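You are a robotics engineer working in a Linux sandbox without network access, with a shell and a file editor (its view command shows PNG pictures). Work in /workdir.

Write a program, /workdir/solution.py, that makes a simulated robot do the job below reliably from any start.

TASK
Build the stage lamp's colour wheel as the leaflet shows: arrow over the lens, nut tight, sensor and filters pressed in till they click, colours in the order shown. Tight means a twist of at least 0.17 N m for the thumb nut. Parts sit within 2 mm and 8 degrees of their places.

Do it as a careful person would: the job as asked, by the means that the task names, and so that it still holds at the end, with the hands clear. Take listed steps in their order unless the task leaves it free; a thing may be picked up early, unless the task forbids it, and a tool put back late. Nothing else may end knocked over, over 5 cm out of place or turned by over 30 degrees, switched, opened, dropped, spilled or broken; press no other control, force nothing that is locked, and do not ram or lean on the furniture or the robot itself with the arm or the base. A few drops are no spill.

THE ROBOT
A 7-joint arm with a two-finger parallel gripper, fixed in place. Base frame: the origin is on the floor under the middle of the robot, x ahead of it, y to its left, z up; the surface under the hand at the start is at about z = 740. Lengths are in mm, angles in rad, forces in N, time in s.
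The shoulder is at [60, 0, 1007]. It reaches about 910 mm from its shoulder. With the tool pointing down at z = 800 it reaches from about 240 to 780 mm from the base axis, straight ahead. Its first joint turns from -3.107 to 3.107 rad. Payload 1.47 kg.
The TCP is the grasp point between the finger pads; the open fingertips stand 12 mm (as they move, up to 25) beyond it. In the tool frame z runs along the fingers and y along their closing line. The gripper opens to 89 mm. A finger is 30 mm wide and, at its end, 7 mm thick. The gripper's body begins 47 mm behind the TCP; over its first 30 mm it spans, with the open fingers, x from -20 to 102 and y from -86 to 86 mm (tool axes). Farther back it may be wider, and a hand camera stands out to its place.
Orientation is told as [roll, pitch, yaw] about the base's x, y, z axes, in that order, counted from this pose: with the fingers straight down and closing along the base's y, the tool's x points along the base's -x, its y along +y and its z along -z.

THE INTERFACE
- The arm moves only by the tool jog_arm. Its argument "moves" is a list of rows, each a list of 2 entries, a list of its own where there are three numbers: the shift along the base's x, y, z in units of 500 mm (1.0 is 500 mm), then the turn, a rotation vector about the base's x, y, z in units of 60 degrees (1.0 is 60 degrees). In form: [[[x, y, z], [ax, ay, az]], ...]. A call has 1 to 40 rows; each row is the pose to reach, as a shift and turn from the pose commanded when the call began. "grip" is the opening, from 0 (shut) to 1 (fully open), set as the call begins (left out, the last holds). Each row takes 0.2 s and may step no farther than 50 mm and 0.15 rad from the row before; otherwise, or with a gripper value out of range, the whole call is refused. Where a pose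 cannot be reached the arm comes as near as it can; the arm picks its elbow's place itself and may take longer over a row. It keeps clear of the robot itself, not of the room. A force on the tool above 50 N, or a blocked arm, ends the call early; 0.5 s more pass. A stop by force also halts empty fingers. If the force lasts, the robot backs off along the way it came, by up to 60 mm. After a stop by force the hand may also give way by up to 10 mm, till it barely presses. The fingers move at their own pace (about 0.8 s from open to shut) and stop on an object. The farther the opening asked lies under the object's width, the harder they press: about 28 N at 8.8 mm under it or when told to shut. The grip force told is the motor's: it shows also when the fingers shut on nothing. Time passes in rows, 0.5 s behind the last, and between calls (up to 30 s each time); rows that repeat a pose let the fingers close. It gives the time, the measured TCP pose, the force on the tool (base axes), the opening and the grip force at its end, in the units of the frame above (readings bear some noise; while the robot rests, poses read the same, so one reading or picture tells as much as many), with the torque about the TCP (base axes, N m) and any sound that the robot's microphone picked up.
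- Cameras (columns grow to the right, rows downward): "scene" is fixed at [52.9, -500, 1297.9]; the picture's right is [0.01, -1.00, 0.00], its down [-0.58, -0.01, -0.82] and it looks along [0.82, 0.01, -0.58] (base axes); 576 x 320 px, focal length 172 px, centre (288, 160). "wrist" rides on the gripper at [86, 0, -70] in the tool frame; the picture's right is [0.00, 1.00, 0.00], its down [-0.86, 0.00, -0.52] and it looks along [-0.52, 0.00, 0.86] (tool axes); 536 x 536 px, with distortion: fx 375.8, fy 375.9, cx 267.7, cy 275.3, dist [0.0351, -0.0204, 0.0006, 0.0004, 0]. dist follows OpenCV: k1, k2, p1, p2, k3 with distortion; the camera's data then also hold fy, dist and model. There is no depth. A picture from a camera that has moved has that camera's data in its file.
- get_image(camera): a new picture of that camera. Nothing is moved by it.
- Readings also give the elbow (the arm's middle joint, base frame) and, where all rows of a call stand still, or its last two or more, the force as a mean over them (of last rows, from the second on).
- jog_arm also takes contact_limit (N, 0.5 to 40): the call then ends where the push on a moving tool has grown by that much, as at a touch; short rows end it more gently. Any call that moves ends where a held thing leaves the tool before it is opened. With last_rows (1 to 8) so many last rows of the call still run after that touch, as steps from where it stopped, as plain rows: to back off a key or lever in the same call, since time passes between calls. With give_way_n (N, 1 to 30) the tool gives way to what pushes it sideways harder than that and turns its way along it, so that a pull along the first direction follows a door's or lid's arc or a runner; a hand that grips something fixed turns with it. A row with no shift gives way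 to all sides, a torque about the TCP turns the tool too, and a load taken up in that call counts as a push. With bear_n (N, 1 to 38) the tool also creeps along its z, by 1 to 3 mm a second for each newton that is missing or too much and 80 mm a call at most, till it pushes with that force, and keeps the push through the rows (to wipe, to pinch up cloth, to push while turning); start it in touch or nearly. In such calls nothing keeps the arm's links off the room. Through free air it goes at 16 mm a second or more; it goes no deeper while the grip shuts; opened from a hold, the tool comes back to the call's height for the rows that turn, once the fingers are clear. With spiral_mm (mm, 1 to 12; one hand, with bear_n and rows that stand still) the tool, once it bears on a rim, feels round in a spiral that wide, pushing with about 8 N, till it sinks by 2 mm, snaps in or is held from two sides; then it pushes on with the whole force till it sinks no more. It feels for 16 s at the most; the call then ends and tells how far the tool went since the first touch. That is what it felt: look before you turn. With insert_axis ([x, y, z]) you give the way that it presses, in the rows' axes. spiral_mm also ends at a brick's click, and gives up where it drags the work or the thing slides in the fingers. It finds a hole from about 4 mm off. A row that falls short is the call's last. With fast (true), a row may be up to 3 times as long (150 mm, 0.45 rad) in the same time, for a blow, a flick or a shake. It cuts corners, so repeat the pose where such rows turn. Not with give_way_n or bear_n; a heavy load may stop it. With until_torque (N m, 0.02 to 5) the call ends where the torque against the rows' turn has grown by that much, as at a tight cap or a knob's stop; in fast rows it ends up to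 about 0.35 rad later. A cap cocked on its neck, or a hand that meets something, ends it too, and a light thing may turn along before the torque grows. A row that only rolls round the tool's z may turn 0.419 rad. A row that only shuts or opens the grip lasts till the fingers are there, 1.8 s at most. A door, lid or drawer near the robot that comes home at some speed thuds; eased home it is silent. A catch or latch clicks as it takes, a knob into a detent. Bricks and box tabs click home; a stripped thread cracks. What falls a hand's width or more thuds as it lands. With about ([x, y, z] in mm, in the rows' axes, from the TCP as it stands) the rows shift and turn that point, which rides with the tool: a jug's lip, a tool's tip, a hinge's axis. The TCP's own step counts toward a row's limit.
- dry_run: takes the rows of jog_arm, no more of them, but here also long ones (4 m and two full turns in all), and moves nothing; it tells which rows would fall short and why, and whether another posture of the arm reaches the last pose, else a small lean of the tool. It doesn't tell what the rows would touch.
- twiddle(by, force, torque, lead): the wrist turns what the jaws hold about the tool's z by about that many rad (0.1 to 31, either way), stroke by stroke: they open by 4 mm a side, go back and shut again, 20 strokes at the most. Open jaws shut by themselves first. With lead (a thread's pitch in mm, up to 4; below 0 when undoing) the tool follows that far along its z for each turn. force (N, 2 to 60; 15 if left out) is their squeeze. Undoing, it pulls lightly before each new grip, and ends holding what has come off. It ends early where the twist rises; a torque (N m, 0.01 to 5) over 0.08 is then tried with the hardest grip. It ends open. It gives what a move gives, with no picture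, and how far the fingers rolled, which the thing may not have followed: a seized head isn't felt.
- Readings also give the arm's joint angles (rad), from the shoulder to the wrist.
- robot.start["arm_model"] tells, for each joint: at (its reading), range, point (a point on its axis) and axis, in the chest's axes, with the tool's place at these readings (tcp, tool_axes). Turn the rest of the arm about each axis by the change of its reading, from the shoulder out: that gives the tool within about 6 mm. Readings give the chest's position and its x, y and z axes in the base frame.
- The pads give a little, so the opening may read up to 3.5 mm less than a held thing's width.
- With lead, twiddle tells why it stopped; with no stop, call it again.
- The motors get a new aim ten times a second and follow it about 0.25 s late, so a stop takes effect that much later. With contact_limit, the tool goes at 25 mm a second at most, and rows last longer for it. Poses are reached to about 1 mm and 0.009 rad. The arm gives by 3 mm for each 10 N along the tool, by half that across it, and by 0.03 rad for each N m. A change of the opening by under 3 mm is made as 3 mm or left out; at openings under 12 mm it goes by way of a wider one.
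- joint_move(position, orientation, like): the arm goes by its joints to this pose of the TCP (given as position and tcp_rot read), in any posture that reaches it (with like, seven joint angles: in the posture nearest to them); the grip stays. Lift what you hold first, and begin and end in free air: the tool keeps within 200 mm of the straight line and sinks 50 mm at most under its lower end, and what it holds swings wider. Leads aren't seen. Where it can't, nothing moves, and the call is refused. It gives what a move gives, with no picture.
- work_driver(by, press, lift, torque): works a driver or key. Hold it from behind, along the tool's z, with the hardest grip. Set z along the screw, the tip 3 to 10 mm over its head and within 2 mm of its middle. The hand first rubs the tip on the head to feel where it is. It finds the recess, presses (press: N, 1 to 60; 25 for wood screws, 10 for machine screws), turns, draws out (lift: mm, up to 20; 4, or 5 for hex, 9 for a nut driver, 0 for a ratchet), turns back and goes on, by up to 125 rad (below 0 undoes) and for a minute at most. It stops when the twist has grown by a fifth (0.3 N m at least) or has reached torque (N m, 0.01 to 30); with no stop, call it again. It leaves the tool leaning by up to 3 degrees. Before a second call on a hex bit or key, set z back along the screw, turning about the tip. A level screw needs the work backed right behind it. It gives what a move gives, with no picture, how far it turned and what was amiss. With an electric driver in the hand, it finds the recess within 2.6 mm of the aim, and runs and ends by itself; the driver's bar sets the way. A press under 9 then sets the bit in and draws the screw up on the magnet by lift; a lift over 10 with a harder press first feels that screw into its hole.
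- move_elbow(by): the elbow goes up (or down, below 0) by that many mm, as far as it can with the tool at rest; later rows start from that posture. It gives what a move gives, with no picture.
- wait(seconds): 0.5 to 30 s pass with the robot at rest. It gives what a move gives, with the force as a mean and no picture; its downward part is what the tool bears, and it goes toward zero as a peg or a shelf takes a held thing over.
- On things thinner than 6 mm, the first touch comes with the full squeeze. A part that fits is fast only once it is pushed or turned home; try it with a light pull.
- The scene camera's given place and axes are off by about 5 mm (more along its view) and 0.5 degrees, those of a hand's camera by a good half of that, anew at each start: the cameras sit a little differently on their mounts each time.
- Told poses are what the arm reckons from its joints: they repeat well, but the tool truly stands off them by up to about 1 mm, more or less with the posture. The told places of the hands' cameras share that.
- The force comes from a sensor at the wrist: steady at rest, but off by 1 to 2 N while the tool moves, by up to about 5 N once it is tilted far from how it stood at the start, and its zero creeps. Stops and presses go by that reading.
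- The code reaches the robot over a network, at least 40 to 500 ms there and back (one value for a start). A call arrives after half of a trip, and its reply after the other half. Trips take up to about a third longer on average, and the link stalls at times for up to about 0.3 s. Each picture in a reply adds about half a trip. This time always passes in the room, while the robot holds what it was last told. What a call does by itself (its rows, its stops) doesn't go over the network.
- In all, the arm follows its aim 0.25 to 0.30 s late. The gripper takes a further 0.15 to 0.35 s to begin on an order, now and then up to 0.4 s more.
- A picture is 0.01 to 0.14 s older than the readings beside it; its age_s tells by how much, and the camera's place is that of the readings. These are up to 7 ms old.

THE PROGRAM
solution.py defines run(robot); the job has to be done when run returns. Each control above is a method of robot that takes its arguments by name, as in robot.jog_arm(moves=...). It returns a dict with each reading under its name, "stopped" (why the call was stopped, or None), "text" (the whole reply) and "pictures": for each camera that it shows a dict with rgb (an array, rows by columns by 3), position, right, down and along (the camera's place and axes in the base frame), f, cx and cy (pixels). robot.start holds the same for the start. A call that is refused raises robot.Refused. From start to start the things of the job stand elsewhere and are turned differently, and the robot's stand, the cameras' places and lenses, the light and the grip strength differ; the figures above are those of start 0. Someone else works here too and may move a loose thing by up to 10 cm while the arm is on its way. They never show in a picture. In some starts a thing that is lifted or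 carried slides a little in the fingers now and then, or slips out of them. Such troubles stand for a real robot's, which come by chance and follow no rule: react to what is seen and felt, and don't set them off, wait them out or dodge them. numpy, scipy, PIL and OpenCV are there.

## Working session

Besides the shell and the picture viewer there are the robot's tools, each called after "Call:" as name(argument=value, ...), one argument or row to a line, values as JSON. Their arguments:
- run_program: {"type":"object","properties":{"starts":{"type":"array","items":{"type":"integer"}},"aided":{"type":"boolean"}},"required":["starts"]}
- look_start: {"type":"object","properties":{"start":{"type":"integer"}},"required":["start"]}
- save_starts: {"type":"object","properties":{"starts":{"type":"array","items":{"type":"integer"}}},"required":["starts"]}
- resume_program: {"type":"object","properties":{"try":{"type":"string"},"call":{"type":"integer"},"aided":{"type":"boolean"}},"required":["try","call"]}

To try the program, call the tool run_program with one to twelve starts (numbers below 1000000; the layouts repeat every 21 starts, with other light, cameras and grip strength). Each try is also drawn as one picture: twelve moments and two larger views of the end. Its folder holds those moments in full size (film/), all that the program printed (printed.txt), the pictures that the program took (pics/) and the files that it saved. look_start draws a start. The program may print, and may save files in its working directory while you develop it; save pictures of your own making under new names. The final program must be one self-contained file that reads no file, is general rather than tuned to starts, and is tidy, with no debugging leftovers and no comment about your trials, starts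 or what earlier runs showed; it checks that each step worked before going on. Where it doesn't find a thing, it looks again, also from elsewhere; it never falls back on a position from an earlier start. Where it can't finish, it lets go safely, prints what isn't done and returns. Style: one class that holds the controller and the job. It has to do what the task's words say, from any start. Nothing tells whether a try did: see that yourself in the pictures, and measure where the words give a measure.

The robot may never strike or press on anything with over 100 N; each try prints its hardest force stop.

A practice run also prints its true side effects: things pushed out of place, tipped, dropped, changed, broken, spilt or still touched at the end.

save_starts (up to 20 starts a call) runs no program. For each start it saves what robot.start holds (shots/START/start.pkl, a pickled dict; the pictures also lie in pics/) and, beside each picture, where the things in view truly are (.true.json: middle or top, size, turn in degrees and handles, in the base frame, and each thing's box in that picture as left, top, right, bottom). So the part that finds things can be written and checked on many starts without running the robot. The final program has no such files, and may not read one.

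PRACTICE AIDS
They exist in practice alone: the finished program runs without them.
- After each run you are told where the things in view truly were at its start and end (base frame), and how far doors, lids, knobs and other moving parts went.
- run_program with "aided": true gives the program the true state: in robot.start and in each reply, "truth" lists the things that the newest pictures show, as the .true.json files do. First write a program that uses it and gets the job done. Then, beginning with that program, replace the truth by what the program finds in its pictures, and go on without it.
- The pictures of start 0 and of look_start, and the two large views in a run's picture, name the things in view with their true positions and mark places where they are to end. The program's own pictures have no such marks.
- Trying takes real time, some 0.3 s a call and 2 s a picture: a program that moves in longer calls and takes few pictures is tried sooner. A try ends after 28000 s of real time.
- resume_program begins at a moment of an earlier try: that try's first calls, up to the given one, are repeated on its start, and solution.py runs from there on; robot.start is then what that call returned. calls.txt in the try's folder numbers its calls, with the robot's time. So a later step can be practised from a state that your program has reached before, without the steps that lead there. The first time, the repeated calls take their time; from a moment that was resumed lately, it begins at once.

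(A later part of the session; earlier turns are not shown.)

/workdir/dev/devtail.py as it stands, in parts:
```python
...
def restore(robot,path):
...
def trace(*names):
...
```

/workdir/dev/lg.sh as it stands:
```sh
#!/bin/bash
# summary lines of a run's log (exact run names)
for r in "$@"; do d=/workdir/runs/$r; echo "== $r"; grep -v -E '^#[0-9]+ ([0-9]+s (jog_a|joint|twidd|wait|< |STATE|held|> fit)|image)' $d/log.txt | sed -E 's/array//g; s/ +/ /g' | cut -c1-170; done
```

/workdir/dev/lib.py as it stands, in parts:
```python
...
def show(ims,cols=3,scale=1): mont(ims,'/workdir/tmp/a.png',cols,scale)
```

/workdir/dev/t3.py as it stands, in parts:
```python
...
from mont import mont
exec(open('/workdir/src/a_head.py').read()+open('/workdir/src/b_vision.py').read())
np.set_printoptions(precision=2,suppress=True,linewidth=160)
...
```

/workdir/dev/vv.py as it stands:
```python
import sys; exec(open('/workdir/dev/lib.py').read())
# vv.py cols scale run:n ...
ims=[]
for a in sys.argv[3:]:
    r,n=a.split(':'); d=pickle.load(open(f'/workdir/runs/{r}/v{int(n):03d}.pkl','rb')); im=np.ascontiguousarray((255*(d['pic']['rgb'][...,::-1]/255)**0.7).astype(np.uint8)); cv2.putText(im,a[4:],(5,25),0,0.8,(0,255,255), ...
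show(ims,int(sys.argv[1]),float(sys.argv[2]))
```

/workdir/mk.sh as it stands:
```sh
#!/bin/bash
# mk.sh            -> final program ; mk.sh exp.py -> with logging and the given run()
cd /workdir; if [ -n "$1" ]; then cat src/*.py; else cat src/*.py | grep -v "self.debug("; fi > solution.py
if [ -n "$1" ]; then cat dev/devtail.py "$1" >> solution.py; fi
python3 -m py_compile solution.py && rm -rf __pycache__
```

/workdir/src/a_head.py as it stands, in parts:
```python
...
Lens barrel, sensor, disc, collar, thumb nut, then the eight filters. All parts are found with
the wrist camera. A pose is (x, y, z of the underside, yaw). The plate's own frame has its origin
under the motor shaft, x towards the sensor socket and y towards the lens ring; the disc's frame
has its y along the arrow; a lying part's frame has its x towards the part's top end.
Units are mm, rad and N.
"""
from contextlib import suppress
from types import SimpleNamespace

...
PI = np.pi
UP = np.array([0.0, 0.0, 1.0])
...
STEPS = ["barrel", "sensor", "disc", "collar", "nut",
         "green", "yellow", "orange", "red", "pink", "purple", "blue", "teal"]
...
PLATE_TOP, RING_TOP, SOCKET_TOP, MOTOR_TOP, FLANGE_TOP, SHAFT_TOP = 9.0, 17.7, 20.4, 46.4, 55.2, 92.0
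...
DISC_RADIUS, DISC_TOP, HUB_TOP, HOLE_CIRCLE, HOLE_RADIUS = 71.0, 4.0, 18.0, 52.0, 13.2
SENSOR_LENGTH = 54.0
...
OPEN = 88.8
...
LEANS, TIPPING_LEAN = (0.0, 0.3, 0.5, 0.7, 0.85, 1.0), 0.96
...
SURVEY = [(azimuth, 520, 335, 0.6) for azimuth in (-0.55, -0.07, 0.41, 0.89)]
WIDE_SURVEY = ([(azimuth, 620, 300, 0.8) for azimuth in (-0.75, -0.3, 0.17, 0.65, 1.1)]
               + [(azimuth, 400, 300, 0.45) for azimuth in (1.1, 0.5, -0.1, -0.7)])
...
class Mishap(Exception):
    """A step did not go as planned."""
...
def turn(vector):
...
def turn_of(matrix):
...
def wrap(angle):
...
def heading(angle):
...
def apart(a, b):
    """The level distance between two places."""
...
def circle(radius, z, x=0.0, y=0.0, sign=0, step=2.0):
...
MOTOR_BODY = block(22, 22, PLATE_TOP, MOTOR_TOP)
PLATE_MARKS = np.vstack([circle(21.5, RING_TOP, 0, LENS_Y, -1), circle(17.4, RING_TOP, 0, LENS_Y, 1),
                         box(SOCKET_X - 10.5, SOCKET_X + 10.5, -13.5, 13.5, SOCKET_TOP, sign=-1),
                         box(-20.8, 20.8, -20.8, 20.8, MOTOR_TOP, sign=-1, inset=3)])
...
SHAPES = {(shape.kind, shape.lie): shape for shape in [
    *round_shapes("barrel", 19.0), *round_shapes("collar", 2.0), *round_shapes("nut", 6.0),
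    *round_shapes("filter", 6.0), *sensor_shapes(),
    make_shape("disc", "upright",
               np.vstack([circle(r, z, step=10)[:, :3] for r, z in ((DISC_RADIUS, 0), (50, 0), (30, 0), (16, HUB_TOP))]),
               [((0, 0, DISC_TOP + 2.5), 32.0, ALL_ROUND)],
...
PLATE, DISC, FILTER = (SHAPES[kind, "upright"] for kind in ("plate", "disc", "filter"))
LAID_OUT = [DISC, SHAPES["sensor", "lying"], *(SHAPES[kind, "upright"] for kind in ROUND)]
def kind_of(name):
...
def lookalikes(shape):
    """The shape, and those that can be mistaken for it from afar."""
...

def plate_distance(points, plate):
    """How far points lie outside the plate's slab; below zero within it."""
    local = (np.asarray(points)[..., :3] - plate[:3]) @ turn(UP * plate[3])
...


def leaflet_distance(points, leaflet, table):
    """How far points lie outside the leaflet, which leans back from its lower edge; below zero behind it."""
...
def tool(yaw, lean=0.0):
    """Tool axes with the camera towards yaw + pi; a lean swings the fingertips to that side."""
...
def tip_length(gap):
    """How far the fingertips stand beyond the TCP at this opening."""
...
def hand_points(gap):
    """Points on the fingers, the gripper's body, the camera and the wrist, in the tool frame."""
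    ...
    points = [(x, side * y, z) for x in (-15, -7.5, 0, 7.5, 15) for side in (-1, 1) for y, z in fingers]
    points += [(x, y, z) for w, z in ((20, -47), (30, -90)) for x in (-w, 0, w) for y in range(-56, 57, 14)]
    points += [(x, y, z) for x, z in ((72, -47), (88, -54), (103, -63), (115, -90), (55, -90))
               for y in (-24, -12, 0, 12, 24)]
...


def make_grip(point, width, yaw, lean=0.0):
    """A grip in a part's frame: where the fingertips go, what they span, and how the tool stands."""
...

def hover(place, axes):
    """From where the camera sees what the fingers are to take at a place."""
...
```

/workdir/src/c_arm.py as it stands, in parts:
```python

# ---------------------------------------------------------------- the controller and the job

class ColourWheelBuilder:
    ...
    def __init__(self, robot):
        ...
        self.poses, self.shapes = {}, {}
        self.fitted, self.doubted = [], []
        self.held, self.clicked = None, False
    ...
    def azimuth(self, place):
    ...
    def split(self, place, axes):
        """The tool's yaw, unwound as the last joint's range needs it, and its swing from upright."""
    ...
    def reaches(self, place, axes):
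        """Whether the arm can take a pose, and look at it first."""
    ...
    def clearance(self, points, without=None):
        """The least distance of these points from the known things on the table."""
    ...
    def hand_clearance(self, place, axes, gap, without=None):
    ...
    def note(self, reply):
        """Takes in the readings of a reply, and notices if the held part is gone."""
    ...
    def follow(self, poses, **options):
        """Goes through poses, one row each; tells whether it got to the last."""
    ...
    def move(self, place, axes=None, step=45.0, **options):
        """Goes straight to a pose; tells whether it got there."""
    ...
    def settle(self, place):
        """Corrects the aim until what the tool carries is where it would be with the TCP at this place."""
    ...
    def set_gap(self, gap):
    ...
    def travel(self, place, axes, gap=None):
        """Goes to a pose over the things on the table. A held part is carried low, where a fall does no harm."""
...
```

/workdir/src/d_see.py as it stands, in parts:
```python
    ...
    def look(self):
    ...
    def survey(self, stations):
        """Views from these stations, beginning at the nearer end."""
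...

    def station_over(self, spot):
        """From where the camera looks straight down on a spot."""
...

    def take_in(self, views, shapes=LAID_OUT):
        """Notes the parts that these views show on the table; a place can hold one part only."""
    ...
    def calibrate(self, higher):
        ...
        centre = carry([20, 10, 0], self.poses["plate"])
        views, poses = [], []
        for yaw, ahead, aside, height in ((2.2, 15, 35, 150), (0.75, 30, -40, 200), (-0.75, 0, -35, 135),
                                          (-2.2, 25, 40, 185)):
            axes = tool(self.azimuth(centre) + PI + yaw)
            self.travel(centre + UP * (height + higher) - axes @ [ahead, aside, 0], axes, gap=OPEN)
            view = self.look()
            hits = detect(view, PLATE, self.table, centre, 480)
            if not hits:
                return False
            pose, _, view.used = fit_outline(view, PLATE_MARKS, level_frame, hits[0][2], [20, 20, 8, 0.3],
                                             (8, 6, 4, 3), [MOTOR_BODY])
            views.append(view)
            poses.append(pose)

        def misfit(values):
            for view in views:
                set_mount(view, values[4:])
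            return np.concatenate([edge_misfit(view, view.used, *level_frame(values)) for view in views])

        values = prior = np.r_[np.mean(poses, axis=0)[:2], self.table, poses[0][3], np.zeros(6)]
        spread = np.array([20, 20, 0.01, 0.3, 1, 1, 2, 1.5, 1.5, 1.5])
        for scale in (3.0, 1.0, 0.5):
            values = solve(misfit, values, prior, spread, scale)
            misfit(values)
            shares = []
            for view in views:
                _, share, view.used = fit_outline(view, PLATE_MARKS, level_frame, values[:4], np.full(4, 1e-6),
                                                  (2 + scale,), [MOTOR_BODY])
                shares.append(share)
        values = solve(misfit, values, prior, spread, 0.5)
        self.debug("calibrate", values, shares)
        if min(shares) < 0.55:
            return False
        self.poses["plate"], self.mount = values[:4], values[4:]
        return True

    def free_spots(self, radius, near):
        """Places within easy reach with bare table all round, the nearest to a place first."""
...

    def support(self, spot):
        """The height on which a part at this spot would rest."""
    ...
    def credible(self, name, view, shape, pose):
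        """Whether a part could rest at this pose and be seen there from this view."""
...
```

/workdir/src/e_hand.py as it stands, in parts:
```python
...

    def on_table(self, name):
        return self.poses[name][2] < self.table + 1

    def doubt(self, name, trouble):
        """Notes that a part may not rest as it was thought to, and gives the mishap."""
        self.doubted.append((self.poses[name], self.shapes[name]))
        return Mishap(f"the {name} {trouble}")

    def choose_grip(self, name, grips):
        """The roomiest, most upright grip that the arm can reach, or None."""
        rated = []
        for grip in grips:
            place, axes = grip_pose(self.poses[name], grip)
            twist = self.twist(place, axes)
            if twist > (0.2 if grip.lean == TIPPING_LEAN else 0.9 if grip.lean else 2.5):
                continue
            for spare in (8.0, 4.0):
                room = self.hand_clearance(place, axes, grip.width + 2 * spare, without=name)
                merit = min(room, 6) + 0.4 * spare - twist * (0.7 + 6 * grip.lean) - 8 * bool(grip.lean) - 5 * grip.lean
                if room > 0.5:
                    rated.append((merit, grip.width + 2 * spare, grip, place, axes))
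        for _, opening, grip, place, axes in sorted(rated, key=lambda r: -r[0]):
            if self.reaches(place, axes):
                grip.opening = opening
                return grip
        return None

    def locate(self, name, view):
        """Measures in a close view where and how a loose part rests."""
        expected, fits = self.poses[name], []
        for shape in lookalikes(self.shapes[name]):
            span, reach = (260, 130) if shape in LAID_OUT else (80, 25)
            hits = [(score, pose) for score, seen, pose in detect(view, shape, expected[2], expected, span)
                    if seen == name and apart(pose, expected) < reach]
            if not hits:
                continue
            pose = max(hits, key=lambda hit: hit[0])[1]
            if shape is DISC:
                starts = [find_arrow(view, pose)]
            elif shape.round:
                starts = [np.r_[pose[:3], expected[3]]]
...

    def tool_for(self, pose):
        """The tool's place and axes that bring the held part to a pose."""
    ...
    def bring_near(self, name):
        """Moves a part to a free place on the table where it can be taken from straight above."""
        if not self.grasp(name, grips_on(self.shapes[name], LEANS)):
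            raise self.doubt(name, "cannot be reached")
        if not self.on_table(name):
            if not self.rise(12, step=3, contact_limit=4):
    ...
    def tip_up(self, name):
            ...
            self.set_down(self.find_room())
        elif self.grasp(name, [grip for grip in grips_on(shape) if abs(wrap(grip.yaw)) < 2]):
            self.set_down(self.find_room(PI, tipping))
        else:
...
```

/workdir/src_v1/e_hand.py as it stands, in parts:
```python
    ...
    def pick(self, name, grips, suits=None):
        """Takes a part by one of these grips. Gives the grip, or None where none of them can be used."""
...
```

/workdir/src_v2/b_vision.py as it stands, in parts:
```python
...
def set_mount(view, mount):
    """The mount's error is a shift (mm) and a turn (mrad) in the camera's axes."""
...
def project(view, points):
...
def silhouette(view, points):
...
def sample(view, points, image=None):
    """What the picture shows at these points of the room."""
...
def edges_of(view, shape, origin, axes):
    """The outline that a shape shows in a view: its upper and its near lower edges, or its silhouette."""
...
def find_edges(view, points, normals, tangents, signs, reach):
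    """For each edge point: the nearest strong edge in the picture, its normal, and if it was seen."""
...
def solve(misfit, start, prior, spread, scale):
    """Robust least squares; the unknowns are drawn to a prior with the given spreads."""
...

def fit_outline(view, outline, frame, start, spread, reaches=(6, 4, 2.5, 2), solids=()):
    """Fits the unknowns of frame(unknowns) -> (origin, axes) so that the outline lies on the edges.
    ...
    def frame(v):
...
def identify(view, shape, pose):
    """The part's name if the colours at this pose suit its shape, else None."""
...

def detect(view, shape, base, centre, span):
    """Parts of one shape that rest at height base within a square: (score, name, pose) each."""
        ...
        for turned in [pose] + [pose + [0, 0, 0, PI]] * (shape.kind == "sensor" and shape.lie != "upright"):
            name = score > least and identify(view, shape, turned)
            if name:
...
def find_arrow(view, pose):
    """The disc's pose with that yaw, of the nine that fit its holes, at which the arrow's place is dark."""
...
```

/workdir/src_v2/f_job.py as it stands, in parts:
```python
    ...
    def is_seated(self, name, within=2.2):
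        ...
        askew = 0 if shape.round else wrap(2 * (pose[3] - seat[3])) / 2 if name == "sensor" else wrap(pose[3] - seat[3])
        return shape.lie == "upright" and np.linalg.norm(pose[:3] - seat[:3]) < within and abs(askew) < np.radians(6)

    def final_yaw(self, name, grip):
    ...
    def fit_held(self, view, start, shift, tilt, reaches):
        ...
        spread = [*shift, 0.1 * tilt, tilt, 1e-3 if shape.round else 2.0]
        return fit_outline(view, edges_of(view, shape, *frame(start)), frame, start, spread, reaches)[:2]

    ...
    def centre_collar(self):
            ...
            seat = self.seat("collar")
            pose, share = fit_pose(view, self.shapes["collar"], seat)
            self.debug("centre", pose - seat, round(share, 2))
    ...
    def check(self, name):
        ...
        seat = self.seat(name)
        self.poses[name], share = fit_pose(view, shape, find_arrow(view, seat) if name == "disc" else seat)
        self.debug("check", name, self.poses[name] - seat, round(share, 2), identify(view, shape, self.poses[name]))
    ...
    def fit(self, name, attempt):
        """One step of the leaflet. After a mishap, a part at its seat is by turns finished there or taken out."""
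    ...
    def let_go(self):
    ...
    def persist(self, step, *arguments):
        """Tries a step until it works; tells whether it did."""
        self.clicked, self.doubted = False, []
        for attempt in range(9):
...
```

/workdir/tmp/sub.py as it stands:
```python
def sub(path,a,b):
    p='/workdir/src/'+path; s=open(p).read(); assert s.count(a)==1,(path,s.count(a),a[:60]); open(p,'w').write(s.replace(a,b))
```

View /workdir/tmp/a.png

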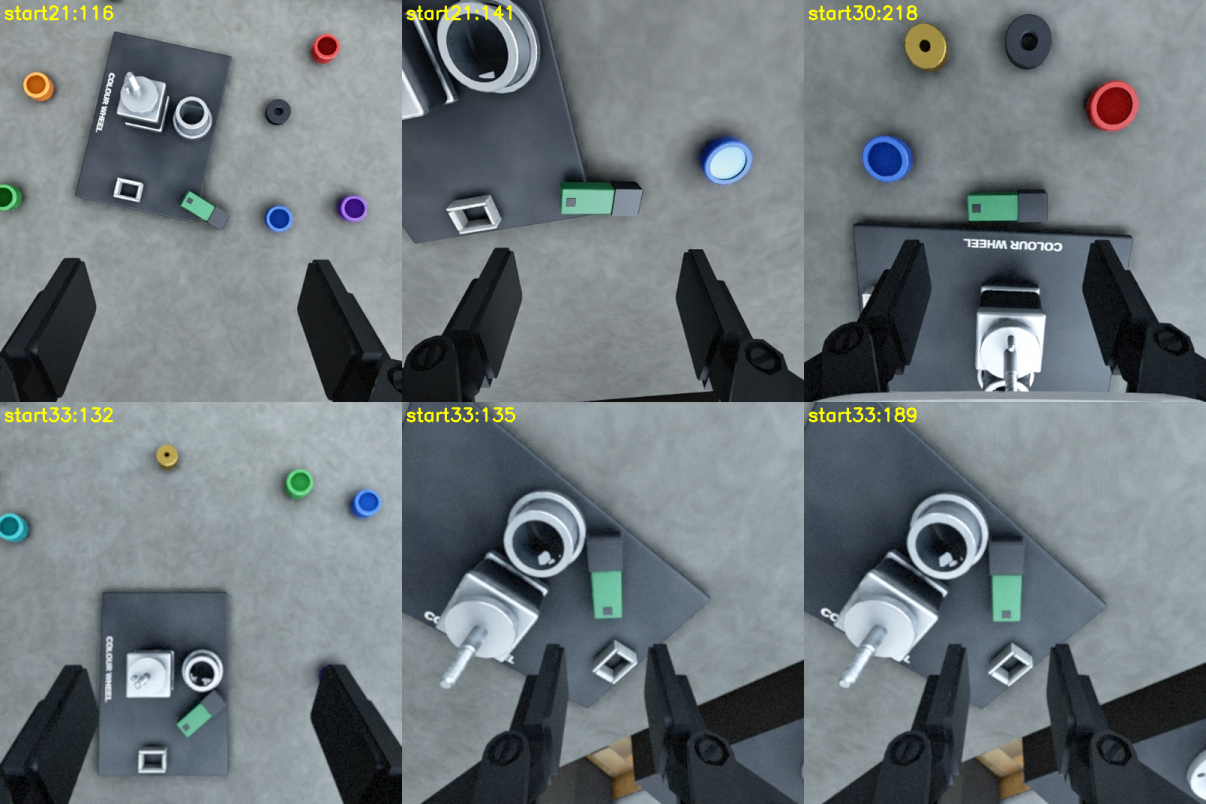

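```bash
cd /workdir && dev/lg.sh 023_start23 | grep -v -E "base|in hand|reference|touch|check|press|calibrate" | awk '/DROP disc/{f=1} f' | cut -c1-150 | head -12; dev/lg.sh 023_start27 | grep -v -E "base|in hand|reference|touch|check|press|calibrate" | awk '/DROP disc/{f=1} f' | cut -c1-150 | head -36; dev/lg.sh 023_start24 | head -9 | cut -c1-150; grep -h DROP runs/023_*/log.txt | cut -c1-60
```

```text
#236 404s DROP disc [515.1 99.7 892.2] {'size': [142.0, 142.0, 18.0]}
#237 406s MISHAP the disc slipped out of the fingers
#239 408s > search disc
#242 410s traces disc [(0.48, ([536.2, 176.2, 740. , 4.8]), 'upright'), (0.47, ([535.7, 174.1, 749. , 4.8]), 'upright')]
#251 422s traces disc [(0.67, ([530.8, 166.9, 749. , 4.7]), 'upright'), (0.62, ([531.2, 165.1, 740. , 4.7]), 'upright'), (0.48, ([536.2, 176.2, 740. ,
#269 457s traces disc [(0.67, ([530.8, 166.9, 749. , 4.7]), 'upright'), (0.62, ([531.2, 165.1, 740. , 4.7]), 'upright'), (0.59, ([532.7, 165.3, 749. ,
#269 457s > bring_near disc
#272 486s locate disc []
#272 486s MISHAP the disc is not where it was
#277 493s > search disc
#280 496s traces disc [(0.32, ([531.3, 170.3, 749. , 4.7]), 'upright'), (0.26, ([531.8, 168.5, 740. , 4.7]), 'upright')]
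#289 509s traces disc [(0.42, ([529. , 166.7, 749. , 4.7]), 'upright'), (0.37, ([529.4, 167. , 740. , 4.7]), 'upright'), (0.32, ([531.3, 170.3, 749. ,
#203 369s DROP disc [552.5 245.4 922.1] {'size': [142.0, 142.0, 18.0]}
#204 371s MISHAP the disc slipped out of the fingers
#206 374s > search disc
#209 380s traces disc [(0.81, ([551.7, 260.5, 748.9, 1.7]), 'upright'), (0.71, ([548.2, 260.7, 739.9, 1.7]), 'upright')]
#209 380s > bring_near disc
#212 385s locate disc [(0.95, ([551.18, 260.36, 762.07, 1.69]), 'upright')]
#212 385s > bring_near disc
#215 388s locate disc [(0.79, ([551.17, 260.37, 761.97, 8.67]), 'upright')]
#215 388s > bring_near disc
#217 389s locate disc [(0.8, ([551.17, 260.27, 762.03, 8.67]), 'upright')]
#222 397s MISHAP the disc slipped out of the fingers
#227 406s > search disc
#230 410s traces disc [(0.76, ([549.9, 257.5, 748.9, 1.7]), 'upright'), (0.67, ([548.4, 259.7, 739.9, 1.7]), 'upright')]
#230 410s > bring_near disc
#233 416s locate disc [(0.96, ([550.69, 258.82, 762.72, 1.72]), 'upright')]
#233 416s > bring_near disc
#236 419s locate disc [(0.78, ([550.8 , 258.53, 762.96, 1.03]), 'upright')]
#236 419s > bring_near disc
#238 420s locate disc [(0.78, ([550.65, 258.88, 762.96, 1.03]), 'upright')]
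#241 426s MISHAP the disc is not between the fingers
#246 434s > search disc
#249 437s traces disc [(0.57, ([550.2, 259.8, 748.9, 1.7]), 'upright'), (0.47, ([548.7, 260.1, 739.9, 1.7]), 'upright')]
#258 452s traces disc [(0.62, ([548.8, 260.7, 748.9, 1.7]), 'upright'), (0.58, ([549.3, 260.9, 739.9, 1.7]), 'upright'), (0.57, ([550.2, 259.8, 748.9,
#276 490s traces disc [(0.62, ([548.8, 260.7, 748.9, 1.7]), 'upright'), (0.58, ([549.3, 260.9, 739.9, 1.7]), 'upright'), (0.57, ([550.2, 259.8, 748.9,
#276 490s > bring_near disc
#279 517s locate disc [(0.98, ([550.47, 259.48, 759.77, 1.7 ]), 'upright')]
#279 517s > bring_near disc
#282 520s locate disc [(0.97, ([550.7 , 259.5 , 759.94, 1.7 ]), 'upright')]
#288 529s > set_down
#293 539s set down [ 0.61 -0.24 11.97]
#298 544s locate disc [(0.85, ([ 448.23, -100.62, 739.87, 0.98]), 'upright')]
#320 577s locate collar [(1.01, ([631.81, -7.68, 739.87, -0. ]), 'upright')]
#330 589s DROP collar [598.5 101.4 875.5] {'size': [28.0, 28.0, 9.0]}
#331 591s MISHAP the collar slipped out of the fingers
#333 594s > search collar
#336 597s traces collar []
== 023_start24
#25 52s calibrate [383.1 68.29 740.06 5.35 0.58 -0.88 2.32 4.06 0.04 0.33] [0.8949579831932774, 0.9352226720647774, 0.9109311740890689, 0.939271255060
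#28 68s locate barrel [(0.94, ([555.78, 104.4 , 740.06, -0. ]), 'upright'), (0.67, ([555.66, 104.3 , 740.06, -0. ]), 'inverted')]
#32 73s reference [ 0.14 -0.1 -0.98 -0. 0.4 0. ] 0.99
#36 78s DROP barrel [415.9 92.9 895. ] {'size': [34.0, 34.0, 30.0]}
#37 79s MISHAP the barrel slipped out of the fingers
#39 82s > search barrel
#42 85s traces barrel []
#51 100s traces barrel []
#48 100s DROP barrel [597.7  82.  808. ] {'size': [34.0, 34.
#110 201s DROP sensor [509.3 106.4 821.2] {'size': [14.0, 20
#42 75s DROP barrel [616.3  95.1 895.2] {'size': [34.0, 34.0
#167 308s DROP sensor [554.6 -46.6 815. ] {'size': [14.0, 20
#236 404s DROP disc [515.1  99.7 892.2] {'size': [142.0, 142
#36 78s DROP barrel [415.9  92.9 895. ] {'size': [34.0, 34.0
#36 78s DROP barrel [538.7  96.4 837.4] {'size': [34.0, 34.0
#118 200s DROP sensor [592.2 219.9 907.8] {'size': [14.0, 20
#203 369s DROP disc [552.5 245.4 922.1] {'size': [142.0, 142
#330 589s DROP collar [598.5 101.4 875.5] {'size': [28.0, 28
#51 102s DROP barrel [359.4  -3.5 895.4] {'size': [34.0, 34.
#209 388s DROP sensor [426.9  74.8 909.8] {'size': [14.0, 20
#38 80s DROP barrel [475.4 116.8 865. ] {'size': [34.0, 34.0
#126 224s DROP sensor [369.4  85.5 817.3] {'size': [14.0, 20
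```

```bash
cd /workdir && dev/lg.sh 023_start27 | awk '/DROP collar/{f=1} f' | cut -c1-150 | sed -n 4,12p; ls runs/023_start27/v3[3-9]*.pkl | xargs -n1 basename | tr '\n' ' '; python3 dev/vv.py 3 0.75 023_start23:242 023_start23:272 023_start27:212 023_start27:330 023_start27:336 023_start24:42
```

```text
#336 597s traces collar []
#345 617s traces collar [(0.58, ([220.3, 310.8, 739.9, 5. ]), 'lying'), (0.57, ([220.8, 310.8, 739.9, 5. ]), 'lying')]
#363 674s traces collar [(0.73, ([ 511.9, -816.4, 739.9, 4.5]), 'lying'), (0.64, ([226.7, 166.4, 739.9, 3.1]), 'lying'), (0.63, ([224.1, 268.4, 739.9,
#363 674s > tip_up collar
#363 674s > bring_near collar
#363 674s MISHAP the collar cannot be reached
#368 712s > search collar
#371 718s traces collar [(0.56, ([ 533.3, -789. , 739.9, 3.9]), 'lying'), (0.31, ([ 511.8, -813. , 739.9, 2.3]), 'lying'), (0.31, ([ 510.8, -813. , 73
#380 735s traces collar [(0.67, ([639.5, 170.9, 799.1, 0. ]), 'inverted'), (0.56, ([ 533.3, -789. , 739.9, 3.9]), 'lying'), (0.55, ([219.7, 309.7, 739
v330.pkl v336.pkl v339.pkl v341.pkl v343.pkl v345.pkl v347.pkl v349.pkl v351.pkl v353.pkl v355.pkl v357.pkl v359.pkl v361.pkl v363.pkl v371.pkl v374.pkl v376.pkl v378.pkl v380.pkl v382.pkl v384.pkl v386.pkl v388.pkl v390.pkl v392.pkl v394.pkl v396.pkl v398.pkl 
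```

View /workdir/tmp/a.png

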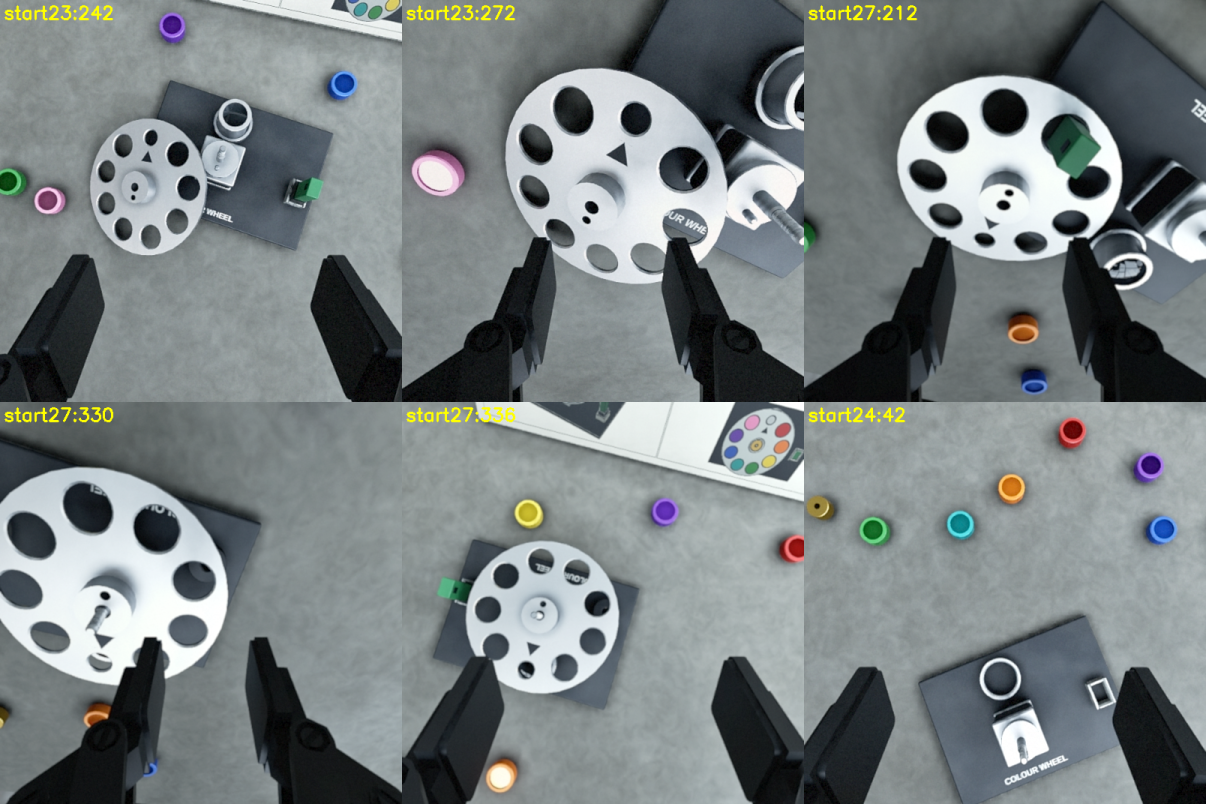

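```bash
cd /workdir && sed -i 's/level_frame/frame_of/g' src/*.py && python3 - <<'EOF'
exec(open('/workdir/tmp/sub.py').read())
import re
def between(path,a,b,new):
    p='/workdir/src/'+path; s=open(p).read(); i=s.index(a); j=s.index(b,i) if b else len(s); open(p,'w').write(s[:i]+new+s[j:])
sub('a_head.py','''the wrist camera. A pose is (x, y, z of the underside, yaw). The plate's own frame has its origin
under the motor shaft, x towards the sensor socket and y towards the lens ring; the disc's frame
has its y along the arrow; a lying part's frame has its x towards the part's top end.
Units are mm, rad and N.
"""
from contextlib import suppress
''','''the wrist camera. A pose is (x, y, z of the underside, yaw); for a part that rests aslant, its tilts
about x and y follow. The plate's own frame has its origin under the motor shaft, x towards the
sensor socket and y towards the lens ring; the disc's frame has its y along the arrow; a lying
part's frame has its x towards the part's top end. Units are mm, rad and N.
"""
from contextlib import suppress
from itertools import product
''')
between('a_head.py','def frame_of(pose)','# ------','''def is_level(pose):
    return len(pose) == 4


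def frame_of(pose):
    """A pose's origin and axes."""
    axes = turn(UP * pose[3])
    return pose[:3], axes if is_level(pose) else turn([*pose[4:], 0]) @ axes


def carry(points, pose):
    """Points of a part's own frame in the base frame."""
    origin, axes = frame_of(pose)
    return np.asarray(points, float) @ axes.T + origin


''')
sub('a_head.py','''def plate_distance(''','''def propped(shape, pose):
    """Poses in which a part rests aslant, in one way or another, at about the place of a level pose."""
    for tilt in [np.zeros(3)] + [0.3 * heading(pose[3] + k * PI / 4) for k in range(8)]:
        aslant = np.r_[pose, tilt[:2]]
        body = carry(shape.hull, aslant)
        aslant[:3] += pose[:3] - [*body[:, :2].mean(0), body[:, 2].min()]
        yield aslant


def plate_distance(''')
sub('a_head.py','''    points += [(x, y, z) for w, z in ((20, -47), (30, -90)) for x in (-w, 0, w) for y in range(-56, 57, 14)]
''','''    points += [(x, y, z) for w, z in ((20, -44), (30, -90)) for x in np.linspace(-w, w, 5) for y in range(-63, 64, 9)]
''')
between('a_head.py','def make_grip(','def hover(','''def make_grip(point, width, yaw, lean=0.0, drawback=0.0):
    """A grip in a part's frame: where the fingertips go, what they span, and how the tool stands."""
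    return SimpleNamespace(point=np.array(point, float), width=width, yaw=yaw, lean=lean, opening=width + 16,
                           drawback=drawback + 8 * bool(lean) + 5 * lean + 5 * (width == SENSOR_LENGTH))


def grips_on(shape):
    return [make_grip(point, width, yaw) for point, width, yaws in shape.holds for yaw in yaws]


def makeshift_grips(shape):
    """Grips for tight places too: leaning, off the pads' middle, or higher up."""
    grips = []
    for grip, lean, aside, higher in product(grips_on(shape), LEANS, (0, -8, 8), (0, 4)):
        x, y, z = grip.point + aside * heading(grip.yaw)
        z = max(z - 2.5 * bool(lean), shape.floor) + higher
        grips.append(make_grip((x, y, z), grip.width, grip.yaw, lean, 0.3 * abs(aside) + 1.3 * higher))
    return grips


def grip_pose(pose, grip):
    """The tool's place and axes for a grip on a part at this pose."""
    axes = frame_of(pose)[1] @ tool(grip.yaw, grip.lean)
    behind = min(15.0, 2.5 / max(np.tan(grip.lean), 0.01))
    corner = carry(grip.point + heading(grip.yaw) * behind, pose)
    return corner - axes @ [-15, 0, tip_length(grip.width)], axes


''')
between('b_vision.py','def fit_outline(','# ------','''def pick_edges(view, outline, origin, axes, reach, solids=()):
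    """The edges that a view shows near an outline, and how many it should show.

    Solids are point sets in the part's frame that hide what lies behind and below them.
    """
    points, normals = outline[:, :3] @ axes.T + origin, outline[:, 3:6] @ axes.T
    tangents = np.cross(UP, outline[:, 3:6]) @ axes.T
    edges, across, seen, visible = find_edges(view, points, normals, tangents, outline[:, 6], reach)
    for solid in solids:
        behind = sample(view, points, silhouette(view, solid[:, :3] @ axes.T + origin)) > 0
        visible &= ~(behind & (outline[:, 2] < solid[:, 2].max() - 1))
    seen &= visible
    return SimpleNamespace(view=view, points=outline[seen, :3], edges=edges[seen], across=across[seen],
                           due=max(visible.sum(), 0.35 * len(outline)))


def edge_misfit(picks, origin, axes):
    return np.concatenate([((project(p.view, p.points @ axes.T + origin) - p.edges) * p.across).sum(1) for p in picks])


def agreement(picks, origin, axes):
    """The share of an outline that lies on edges; of three views, the two best count."""
    return np.mean(sorted((np.abs(edge_misfit([p], origin, axes)) < 1.2).sum() / p.due for p in picks)[-2:])


def fit_outline(sights, frame, start, spread, reaches=(6, 4, 2.5, 2), solids=()):
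    """Fits the unknowns of frame(unknowns) -> (origin, axes) so that each (view, outline) lies on the edges.

    Gives the unknowns and the share that agrees.
    """
    values = prior = np.array(start, float)
    for reach in reaches:
        picks = [pick_edges(view, outline, *frame(values), reach, solids) for view, outline in sights]
        if sum(len(pick.points) for pick in picks) < 12:
            return values, 0.0
        values = solve(lambda v: edge_misfit(picks, *frame(v)), values, prior, np.array(spread), reach / 4)
    return values, agreement(picks, *frame(values))


def fit_pose(views, shape, pose, reaches=(6, 4, 2.5, 2)):
    """The pose near this one at which a shape fits, and the share that agrees. Only several views tell a tilt."""
    sights = [(view, shape.outline if shape.round else edges_of(view, shape, *frame_of(pose))) for view in views]
    free = 1e-4 if is_level(pose) or len(views) == 1 else 1.0
    spread = [5, 5, 8 * free, 1e-3 if shape.round else 0.2, 0.2 * free, 0.2 * free]
    return fit_outline(sights, frame_of, pose, spread[:len(pose)], reaches)


''')
sub('b_vision.py','''def detect(view, shape, base, centre, span):''','''def detect(view, shape, base, centre, span, slack=0.0):''')
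sub('b_vision.py','''name = score > least and''','''name = score > least - slack and''')
between('d_see.py','    def station_over(','    def take_in(','''    def station_over(self, spot, height=215, aside=0):
        """From where the camera looks straight down on a spot, or down beside it."""
        radius = np.clip(apart(spot, self.shoulder) - 35, 380, 720)
        return self.azimuth(spot) + aside / radius, radius, height, 0.6

    def sightings(self, views, shapes, base, slack=0.0):
        """All that these views show of these shapes at a height: (score, name, pose, shape), the best first."""
        found = []
        for view in views:
            distance = (base - view.place[2]) / view.axes[2, 2]
            centre = view.place + view.axes[:, 2] * distance
            for shape in shapes:
                found += [(score, name, find_arrow(view, pose) if shape is DISC else pose, shape)
                          for score, name, pose in detect(view, shape, base, centre, 1.75 * distance, slack)
                          if leaflet_distance(pose[None], self.leaflet, self.table)[0] > 0]
        return sorted(found, key=lambda f: -f[0])

''')
between('d_see.py','        views, poses = [], []\n        for yaw, ahead','    def free_spots(','''        views, poses = [], []
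        for yaw, ahead, aside, height in ((2.2, 15, 35, 150), (0.75, 30, -40, 200), (-0.75, 0, -35, 135),
                                          (-2.2, 25, 40, 185)):
            axes = tool(self.azimuth(centre) + PI + yaw)
            self.travel(centre + UP * (height + higher) - axes @ [ahead, aside, 0], axes, gap=OPEN)
            views.append(self.look())
            hits = detect(views[-1], PLATE, self.table, centre, 480)
            if not hits:
                return False
            poses.append(fit_outline([(views[-1], PLATE_MARKS)], frame_of, hits[0][2], [20, 20, 8, 0.3],
                                     (8, 6, 4, 3), [MOTOR_BODY])[0])

        def misfit(values):
            for view in views:
                set_mount(view, values[4:])
            return edge_misfit(picks, *frame_of(values[:4]))

        values = prior = np.r_[np.mean(poses, axis=0)[:2], self.table, poses[0][3], np.zeros(6)]
        spread = np.array([20, 20, 0.01, 0.3, 1, 1, 2, 1.5, 1.5, 1.5])
        for reach, scale in ((3, 3.0), (5, 1.0), (3, 0.5), (2.5, 0.5)):
            picks = [pick_edges(view, PLATE_MARKS, *frame_of(pose), reach, [MOTOR_BODY])
                     for view, pose in zip(views, poses)]
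            values = solve(misfit, values, prior, spread, scale)
            poses = [values[:4]] * len(views)
            for view in views:
                set_mount(view, values[4:])
        shares = [agreement([pick], *frame_of(values[:4])) for pick in picks]
        self.debug("calibrate", values, np.round(shares, 2))
        if min(shares) < 0.55:
            return False
        self.poses["plate"], self.mount = values[:4], values[4:]
        return True

''')
between('d_see.py','    def support(',None,'''    def credible(self, name, shape, pose):
        """Whether a part at this pose would be above the table, and stand out of the things round it."""
        body = carry(shape.hull, pose)
        return body[:, 2].min() > self.table - 2.5 and self.clearance(body[[body[:, 2].argmax()]], without=name) > 1

    def traces_of(self, name, views, slack=0.0):
        """Where views may show a part, tumbled or not, on the table, the plate or the wheel; the likeliest first."""
        self.take_in(views)
        self.poses.pop(name, None)
        shapes = [shape for shape in SHAPES.values() if shape.kind == kind_of(name)]
        found = []
        for height in [0, PLATE_TOP] + [FLANGE_TOP + DISC_TOP] * ("disc" in self.fitted):
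            found += [(score, pose, shape) for score, seen, pose, shape in self.sightings(views, shapes, self.table + height, slack)
                      if seen == name and self.credible(name, shape, pose)
                      and (not height or plate_distance(pose[:3] * [1, 1, 0], self.poses["plate"]) < 25)]
        return [trace[1:] for trace in sorted(found, key=lambda f: -f[0])]

    def examine(self, name, spot):
        """Looks at a spot from three sides; gives the (share, pose, shape) with which a part fits in them best."""
        views = self.survey([self.station_over(spot, 140, aside) for aside in (-75, 0, 75)])
        guesses, upright, seat = self.traces_of(name, views, slack=0.12)[:30], SHAPES[kind_of(name), "upright"], self.seat(name)
        guesses += [(find_arrow(view, pose) if upright is DISC else pose, upright) for view in views
                    for _, seen, pose in detect(view, upright, seat[2], seat, 200) if seen == name and apart(pose, seat) < 6]
        fits = [(0.0, spot, upright)]

        def consider(shape, start, reaches, handicap):
            pose, share = fit_pose(views, shape, fit_pose(views, shape, start, reaches)[0], (3, 2))
            if self.credible(name, shape, pose) and sum(identify(view, shape, pose) == name for view in views) > 0:
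                fits.append((share - handicap - 0.05 * np.abs(pose[4:]).sum(), pose, shape))
                fits.sort(key=lambda fit: -fit[0])

        for guess, lie in guesses:
            for shape in lookalikes(lie):
                consider(shape, guess, (8, 5), 0.0)
        self.debug("level", name, len(guesses), [(round(s, 2), p.round(1), sh.lie) for s, p, sh in fits[:3]])
        tried = []
        for _, guess, shape in fits[:-1] if fits[0][0] < 0.88 else []:
            if len(tried) < 10 and not any(other is shape and apart(guess, at) < 4 and abs(wrap(guess[3] - at[3])) < 0.3 for at, other in tried):
                tried.append((guess, shape))
                for start in propped(shape, guess):
                    consider(shape, start, (12, 8, 6, 4), 0.06)
        self.debug("examined", name, [(round(s, 2), p.round(2), sh.lie) for s, p, sh in fits[:3]])
        return fits[0]

    def search(self, name, thoroughness):
        """Looks for a part: round the place where it was last, then over more and more of the table."""
        seen = [self.poses.pop(name, self.poses["plate"])]
        best = self.examine(name, seen[0])
        for count, stations in enumerate([SURVEY, WIDE_SURVEY]):
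            if count >= thoroughness and best[0] > 0.72:
                break
            for spot, _ in self.traces_of(name, self.survey(stations)):
                if len(seen) < 3 + 2 * count and best[0] < 0.88 and all(apart(spot, other) > 50 for other in seen):
                    seen.append(spot)
                    best = max(best, self.examine(name, spot), key=lambda fit: fit[0])
        share, self.poses[name], self.shapes[name] = best
        if share < 0.5:
            raise Mishap(f"the {name} is nowhere in sight")
''')
between('e_hand.py','    def on_table(','    def tool_for(','''    def on_table(self, name):
        return is_level(self.poses[name]) and self.poses[name][2] < self.table + 1

    def choose_grip(self, name, grips):
        """The roomiest, plainest grip that the arm can reach and that is unlike those that failed, or None."""
        rated = []
        for grip in grips:
            place, axes = grip_pose(self.poses[name], grip)
            twist = self.twist(place, axes)
            if twist > (0.2 if grip.lean == TIPPING_LEAN else 0.9 if grip.lean else 2.5):
                continue
            closed = hand_points(grip.width) @ axes.T + place
            if min(closed[:, 2].min() - self.table, self.clearance(closed, without=name)) < 0.3:
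                continue
            merit = -grip.drawback - twist * (0.7 + 6 * grip.lean) - sum(
                12 * np.exp(-2 * np.linalg.norm(turn_of(axes @ other.T)) - np.linalg.norm(place - at) / 15)
                for at, other in self.failed_grips)
            for spare in (8.0, 4.0):
                room = self.hand_clearance(place, axes, grip.width + 2 * spare, without=name)
                if room > 0.5:
                    rated.append((merit + min(room, 6) + 0.4 * spare, grip.width + 2 * spare, grip, place, axes))
        for _, opening, grip, place, axes in sorted(rated, key=lambda r: -r[0]):
            if self.reaches(place, axes):
                grip.opening = opening
                return grip
        return None

    def locate(self, name, view):
        """Measures in a close view where and how a loose part rests."""
        expected = self.poses[name]
        starts = [] if is_level(expected) else [(expected, self.shapes[name])]
        for shape in lookalikes(self.shapes[name]) if is_level(expected) else []:
            span, reach = (260, 130) if shape in LAID_OUT and self.on_table(name) else (80, 25)
            hits = [(score, pose) for score, seen, pose in detect(view, shape, expected[2], expected, span)
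                    if seen == name and apart(pose, expected) < reach]
            if not hits:
                continue
            pose = max(hits, key=lambda hit: hit[0])[1]
            if shape is DISC:
                starts += [(find_arrow(view, pose), shape)]
            elif shape.round:
                starts += [(np.r_[pose[:3], expected[3]], shape)]
            else:
                starts += [(start, shape) for start in (pose, pose + [0, 0, 0, PI]) if identify(view, shape, start)]
        fits = []
        for start, shape in starts:
            pose, share = fit_pose([view], shape, start)
            as_expected = shape is self.shapes[name] and abs(wrap(pose[3] - expected[3])) < PI / 2
            fits.append((share + 0.07 * as_expected, pose, shape))
        self.debug("locate", name, [(round(s, 2), p.round(2), sh.lie) for s, p, sh in sorted(fits, key=lambda f: -f[0])[:2]])
        if not any(share > 0.55 for share, _, _ in fits):
            raise Mishap(f"the {name} is not where it was")
        _, self.poses[name], self.shapes[name] = max(fits, key=lambda fit: fit[0])

    def grasp(self, name, grips):
        """Closes the fingers on a part by one of these grips; tells whether any of them could be used."""
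        grip, expected, shape = self.choose_grip(name, grips), self.poses[name], self.shapes[name]
        if grip is None:
            return False
        place, axes = grip_pose(expected, grip)
        self.failed_grips.append((place, axes))
        self.travel(hover(place, axes), axes, gap=grip.opening)
        self.locate(name, self.look())
        pose = self.poses[name]
        if self.shapes[name] is not shape or apart(pose, expected) > 6 or abs(wrap(pose[3] - expected[3])) > 0.2:
            self.failed_grips.pop()
            raise Outdated
        (place, axes), (origin, own_axes), depth = grip_pose(pose, grip), frame_of(pose), shape.top - grip.point[2]
        above = place + own_axes[:, 2] * (depth + 6)
        self.move(above, axes)
        self.settle(above)
        if not self.move(place, step=4, contact_limit=5) and np.linalg.norm(self.place - place) > min(depth - 4, 5):
            raise Mishap(f"something is in the way at the {name}")
        self.set_gap(grip.width - 10)
        if abs(self.gap - grip.width + 1) > 3.5:
            raise Mishap(f"the fingers missed the {name}")
        self.failed_grips.pop()
        self.held = SimpleNamespace(name=name, origin=(origin - self.place) @ self.axes * [1, 0, 1],
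                                    axes=self.axes.T @ own_axes, hull=shape.hull, grip=grip, gap=self.gap)
        return True

''')
sub('e_hand.py','''        if not self.grasp(name, grips_on(self.shapes[name], LEANS)):
            raise self.doubt(name, "cannot be reached")
''','''        if not self.grasp(name, makeshift_grips(self.shapes[name])):
            raise Mishap(f"the {name} cannot be reached")
''')
sub('e_hand.py','''        elif self.grasp(name, [grip for grip in grips_on(shape) if abs(wrap(grip.yaw)) < 2]):
''','''        elif self.on_table(name) and not self.failed_grips and self.grasp(
                name, [grip for grip in grips_on(shape) if abs(wrap(grip.yaw)) < 2]):
''')
sub('c_arm.py','self.fitted, self.doubted = [], []','self.fitted, self.failed_grips = [], []')
sub('f_job.py','self.clicked, self.doubted = False, []','self.clicked, self.failed_grips = False, []')
sub('f_job.py','''        return shape.lie == "upright" and np.linalg.norm(pose[:3] - seat[:3]) < within and abs(askew) < np.radians(6)
''','''        return (shape.lie == "upright" and np.linalg.norm(pose[:3] - seat[:3]) < within
                and np.abs([askew, *pose[4:]]).max() < np.radians(6))
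''')
sub('f_job.py','''        pose, share, _ = fit_outline(view, outline, frame_of, known, spread, solids=solids)
''','''        pose, share = fit_outline([(view, outline)], frame_of, known, spread, solids=solids)
''')
sub('f_job.py','''            pose, share, _ = fit_outline(view, outline, frame_of, find_arrow(view, pose) if mounted else pose,
                                         spread, solids=solids)
''','''            pose, share = fit_outline([(view, outline)], frame_of, find_arrow(view, pose) if mounted else pose,
                                      spread, solids=solids)
''')
sub('f_job.py','''fit_outline(view, edges_of(view, shape, *frame(start)), frame, start, spread, reaches)[:2]''','''fit_outline([(view, edges_of(view, shape, *frame(start)))], frame, start, spread, reaches)''')
sub('f_job.py','fit_pose(view, self.shapes["collar"], seat)','fit_pose([view], self.shapes["collar"], seat)')
sub('f_job.py','fit_pose(view, shape, find_arrow','fit_pose([view], shape, find_arrow')
EOF
grep -n "fit_pose\|fit_outline\|doubt\|support\|pose\[:3\]\]" src/*.py | cut -c1-140; grep -n "def identify" -A28 src/b_vision.py | grep -n "pose\[:3\]"
```

```text
src/b_vision.py:192:def fit_outline(sights, frame, start, spread, reaches=(6, 4, 2.5, 2), solids=()):
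src/b_vision.py:206:def fit_pose(views, shape, pose, reaches=(6, 4, 2.5, 2)):
src/b_vision.py:211:    return fit_outline(sights, frame_of, pose, spread[:len(pose)], reaches)
src/d_see.py:60:            poses.append(fit_outline([(views[-1], PLATE_MARKS)], frame_of, hits[0][2], [20, 20, 8, 0.3],
src/d_see.py:152:            pose, share = fit_pose(views, shape, fit_pose(views, shape, start, reaches)[0], (3, 2))
src/e_hand.py:50:            pose, share = fit_pose([view], shape, start)
src/f_job.py:56:        pose, share = fit_outline([(view, outline)], frame_of, known, spread, solids=solids)
src/f_job.py:60:            pose, share = fit_outline([(view, outline)], frame_of, find_arrow(view, pose) if mounted else pose,
src/f_job.py:79:        return fit_outline([(view, edges_of(view, shape, *frame(start)))], frame, start, spread, reaches)
src/f_job.py:197:            pose, share = fit_pose([view], self.shapes["collar"], seat)
src/f_job.py:237:        self.poses[name], share = fit_pose([view], shape, find_arrow(view, seat) if name == "disc" else seat)
13:262-        rim = tint_at(view, circle((radius + bore) / 2, height, step=1)[:, :3] + pose[:3])
15:264-        hole = np.percentile(tint(view, sample(view, within + pose[:3]))[2], 25)
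```

```bash
cd /workdir && python3 - <<'EOF'
exec(open('/workdir/tmp/sub.py').read())
sub('b_vision.py','circle((radius + bore) / 2, height, step=1)[:, :3] + pose[:3])','carry(circle((radius + bore) / 2, height, step=1)[:, :3], pose))')
sub('b_vision.py','sample(view, within + pose[:3])','sample(view, carry(within, pose))')
sub('e_hand.py','''        self.failed_grips.pop()
        self.held =''','''        self.failed_grips = []
        self.held =''')
EOF
cat > dev/x4.py <<'EOF'
import glob,re
trace('fit','bring_near','set_down','tip_up','search')
def run(robot):
    key='p%s r%s'%(robot.start['position'],robot.start['tcp_rot'])
    for f in sorted(glob.glob('/workdir/runs/*/log.txt')):
        L=open(f).read().split('\n')
        hit=[i for i,l in enumerate(L[:-1]) if key in l and 'MISHAP' in L[i+1]]
        if hit: break
    n=int(L[hit[0]].split()[0][1:]); name=[l.split()[4] for l in L[:hit[0]] if '> fit' in l][-1]
    tag=(['prep']+STEPS)[STEPS.index(name)]
    b=restore(robot,os.path.dirname(f)+f'/state_{tag}.pkl'); b.robot.n=n; b.failed_grips=[]; b.held=None
    b.note(robot.start); b.aim=(b.place,b.axes); b.robot.gap=b.gap
    b.poses[name]=np.r_[b.place[:2],b.table,0]; b.let_go()
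    print(f,name,b.persist(lambda name,attempt: b.fit(name,attempt+1),name))
EOF
./mk.sh dev/x4.py
```

```text
(no output)
```

Call:
resume_program(
  try="023_start21",
  call=111,
  aided=true,
)

```text
start 21: the program crashed; ended at 203 s after 0 calls; force stops 0; side effects: none; picture: runs/024_start21/film.png
truly, at the start (base frame, mm): motor plate middle [600.0, 182.0, 786.0], turned -179.0 degrees; lens barrel middle [772.0, 163.0, 755.0], turned 72.0 degrees; wheel disc middle [740.0, 519.0, 749.0], turned -4.0 degrees; clamp collar middle [650.0, 48.0, 744.0], turned 165.0 degrees; wheel sensor middle [473.0, 42.0, 747.0], turned 113.0 degrees; red filter middle [732.0, 13.0, 747.0], turned 169.0 degrees; orange filter middle [612.0, 321.0, 747.0], turned -62.0 degrees; yellow filter middle [629.0, -212.0, 747.0], turned -154.0 degrees; green filter middle [481.0, 323.0, 747.0], turned -147.0 degrees; teal filter middle [750.0, 270.0, 747.0], turned -68.0 degrees; blue filter middle [530.0, 21.0, 747.0], turned 33.0 degrees; purple filter middle [561.0, -56.0, 747.0], turned -173.0 degrees; pink filter middle [568.0, 424.0, 747.0], turned 7.0 degrees
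truly, at the end (base frame, mm): motor plate middle [600.0, 182.0, 786.0], turned -179.0 degrees; lens barrel middle [614.0, 140.0, 764.0], turned 144.0 degrees; wheel disc middle [740.0, 519.0, 749.0], turned -4.0 degrees; wheel sensor middle [519.0, 103.0, 753.0], turned -89.0 degrees; orange filter middle [612.0, 321.0, 747.0], turned -62.0 degrees; yellow filter middle [629.0, -212.0, 747.0], turned -154.0 degrees; green filter middle [481.0, 323.0, 747.0], turned -147.0 degrees; blue filter middle [530.0, 21.0, 747.0], turned 33.0 degrees; purple filter middle [561.0, -56.0, 747.0], turned -173.0 degrees; pink filter middle [568.0, 424.0, 747.0], turned 7.0 degrees; leaflet middle [914.0, 115.0, 873.0], turned -91.0 degrees
Traceback (most recent call last):
  File "solution.py", line 1536, in run
    n=int(L[hit[0]].split()[0][1:]); name=[l.split()[4] for l in L[:hit[0]] if '> fit' in l][-1]
            ~~~^^^
IndexError: list index out of range
```

```bash
cd /workdir; r=$(ls runs | tail -1); dev/lg.sh $r | grep -v -E "base|in hand|reference|touch|check|press" | cut -c1-230 | head -30
```

```text
== 024_start21grep: /workdir/runs/024_start21/log.txt: No such file or directory
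```

```bash
cd /workdir && cat > dev/x4.py <<'EOF'
import glob,re
trace('fit','bring_near','set_down','tip_up','search')
def run(robot):
    c=[]
    for f in sorted(glob.glob('/workdir/runs/*/log.txt')):
        if not os.path.exists(os.path.dirname(f)+'/state_prep.pkl'): continue
        L=open(f).read().split('\n')
        for i,l in enumerate(L[:-1]):
            m='MISHAP' in L[i+1] and re.search(r'^#(\d+) (\d+)s .* p\[([^\]]*)\]',l)
            if m: c.append((np.linalg.norm(np.array(eval(m[3]))-robot.start['position'])+0.1*abs(int(m[2])-robot.start['clock']),f,int(m[1]),[l.split()[4] for l in L[:i] if '> fit' in l][-1:]))
    d,f,n,(name,)=min(c); tag=(['prep']+STEPS)[STEPS.index(name)]
    b=restore(robot,os.path.dirname(f)+f'/state_{tag}.pkl'); b.robot.n=n; b.failed_grips=[]; b.held=None
    b.note(robot.start); b.aim=(b.place,b.axes); b.robot.gap=b.gap
    b.poses[name]=np.r_[b.place[:2],b.table,0]; b.let_go()
    print(round(d,1),f,name,b.persist(lambda name,attempt: b.fit(name,attempt+1),name))
EOF
./mk.sh dev/x4.py; cat > dev/last.sh <<'EOF'
#!/bin/bash
# last.sh K [lines] : summaries of the last K runs
cd /workdir; for r in $(ls runs | tail -$1); do dev/lg.sh $r | grep -v -E " base|in hand|reference|touch|check|press|calibrate" | sed -E "s/np.float64//g; s/[][()',]//g; s/ +/ /g" | cut -c1-170 | head -${2:-22}; done
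EOF
chmod +x dev/last.sh; sed -i 's/cut -c1-170; done/cut -c1-260; done/' dev/lg.sh
```

```text
(no output)
```

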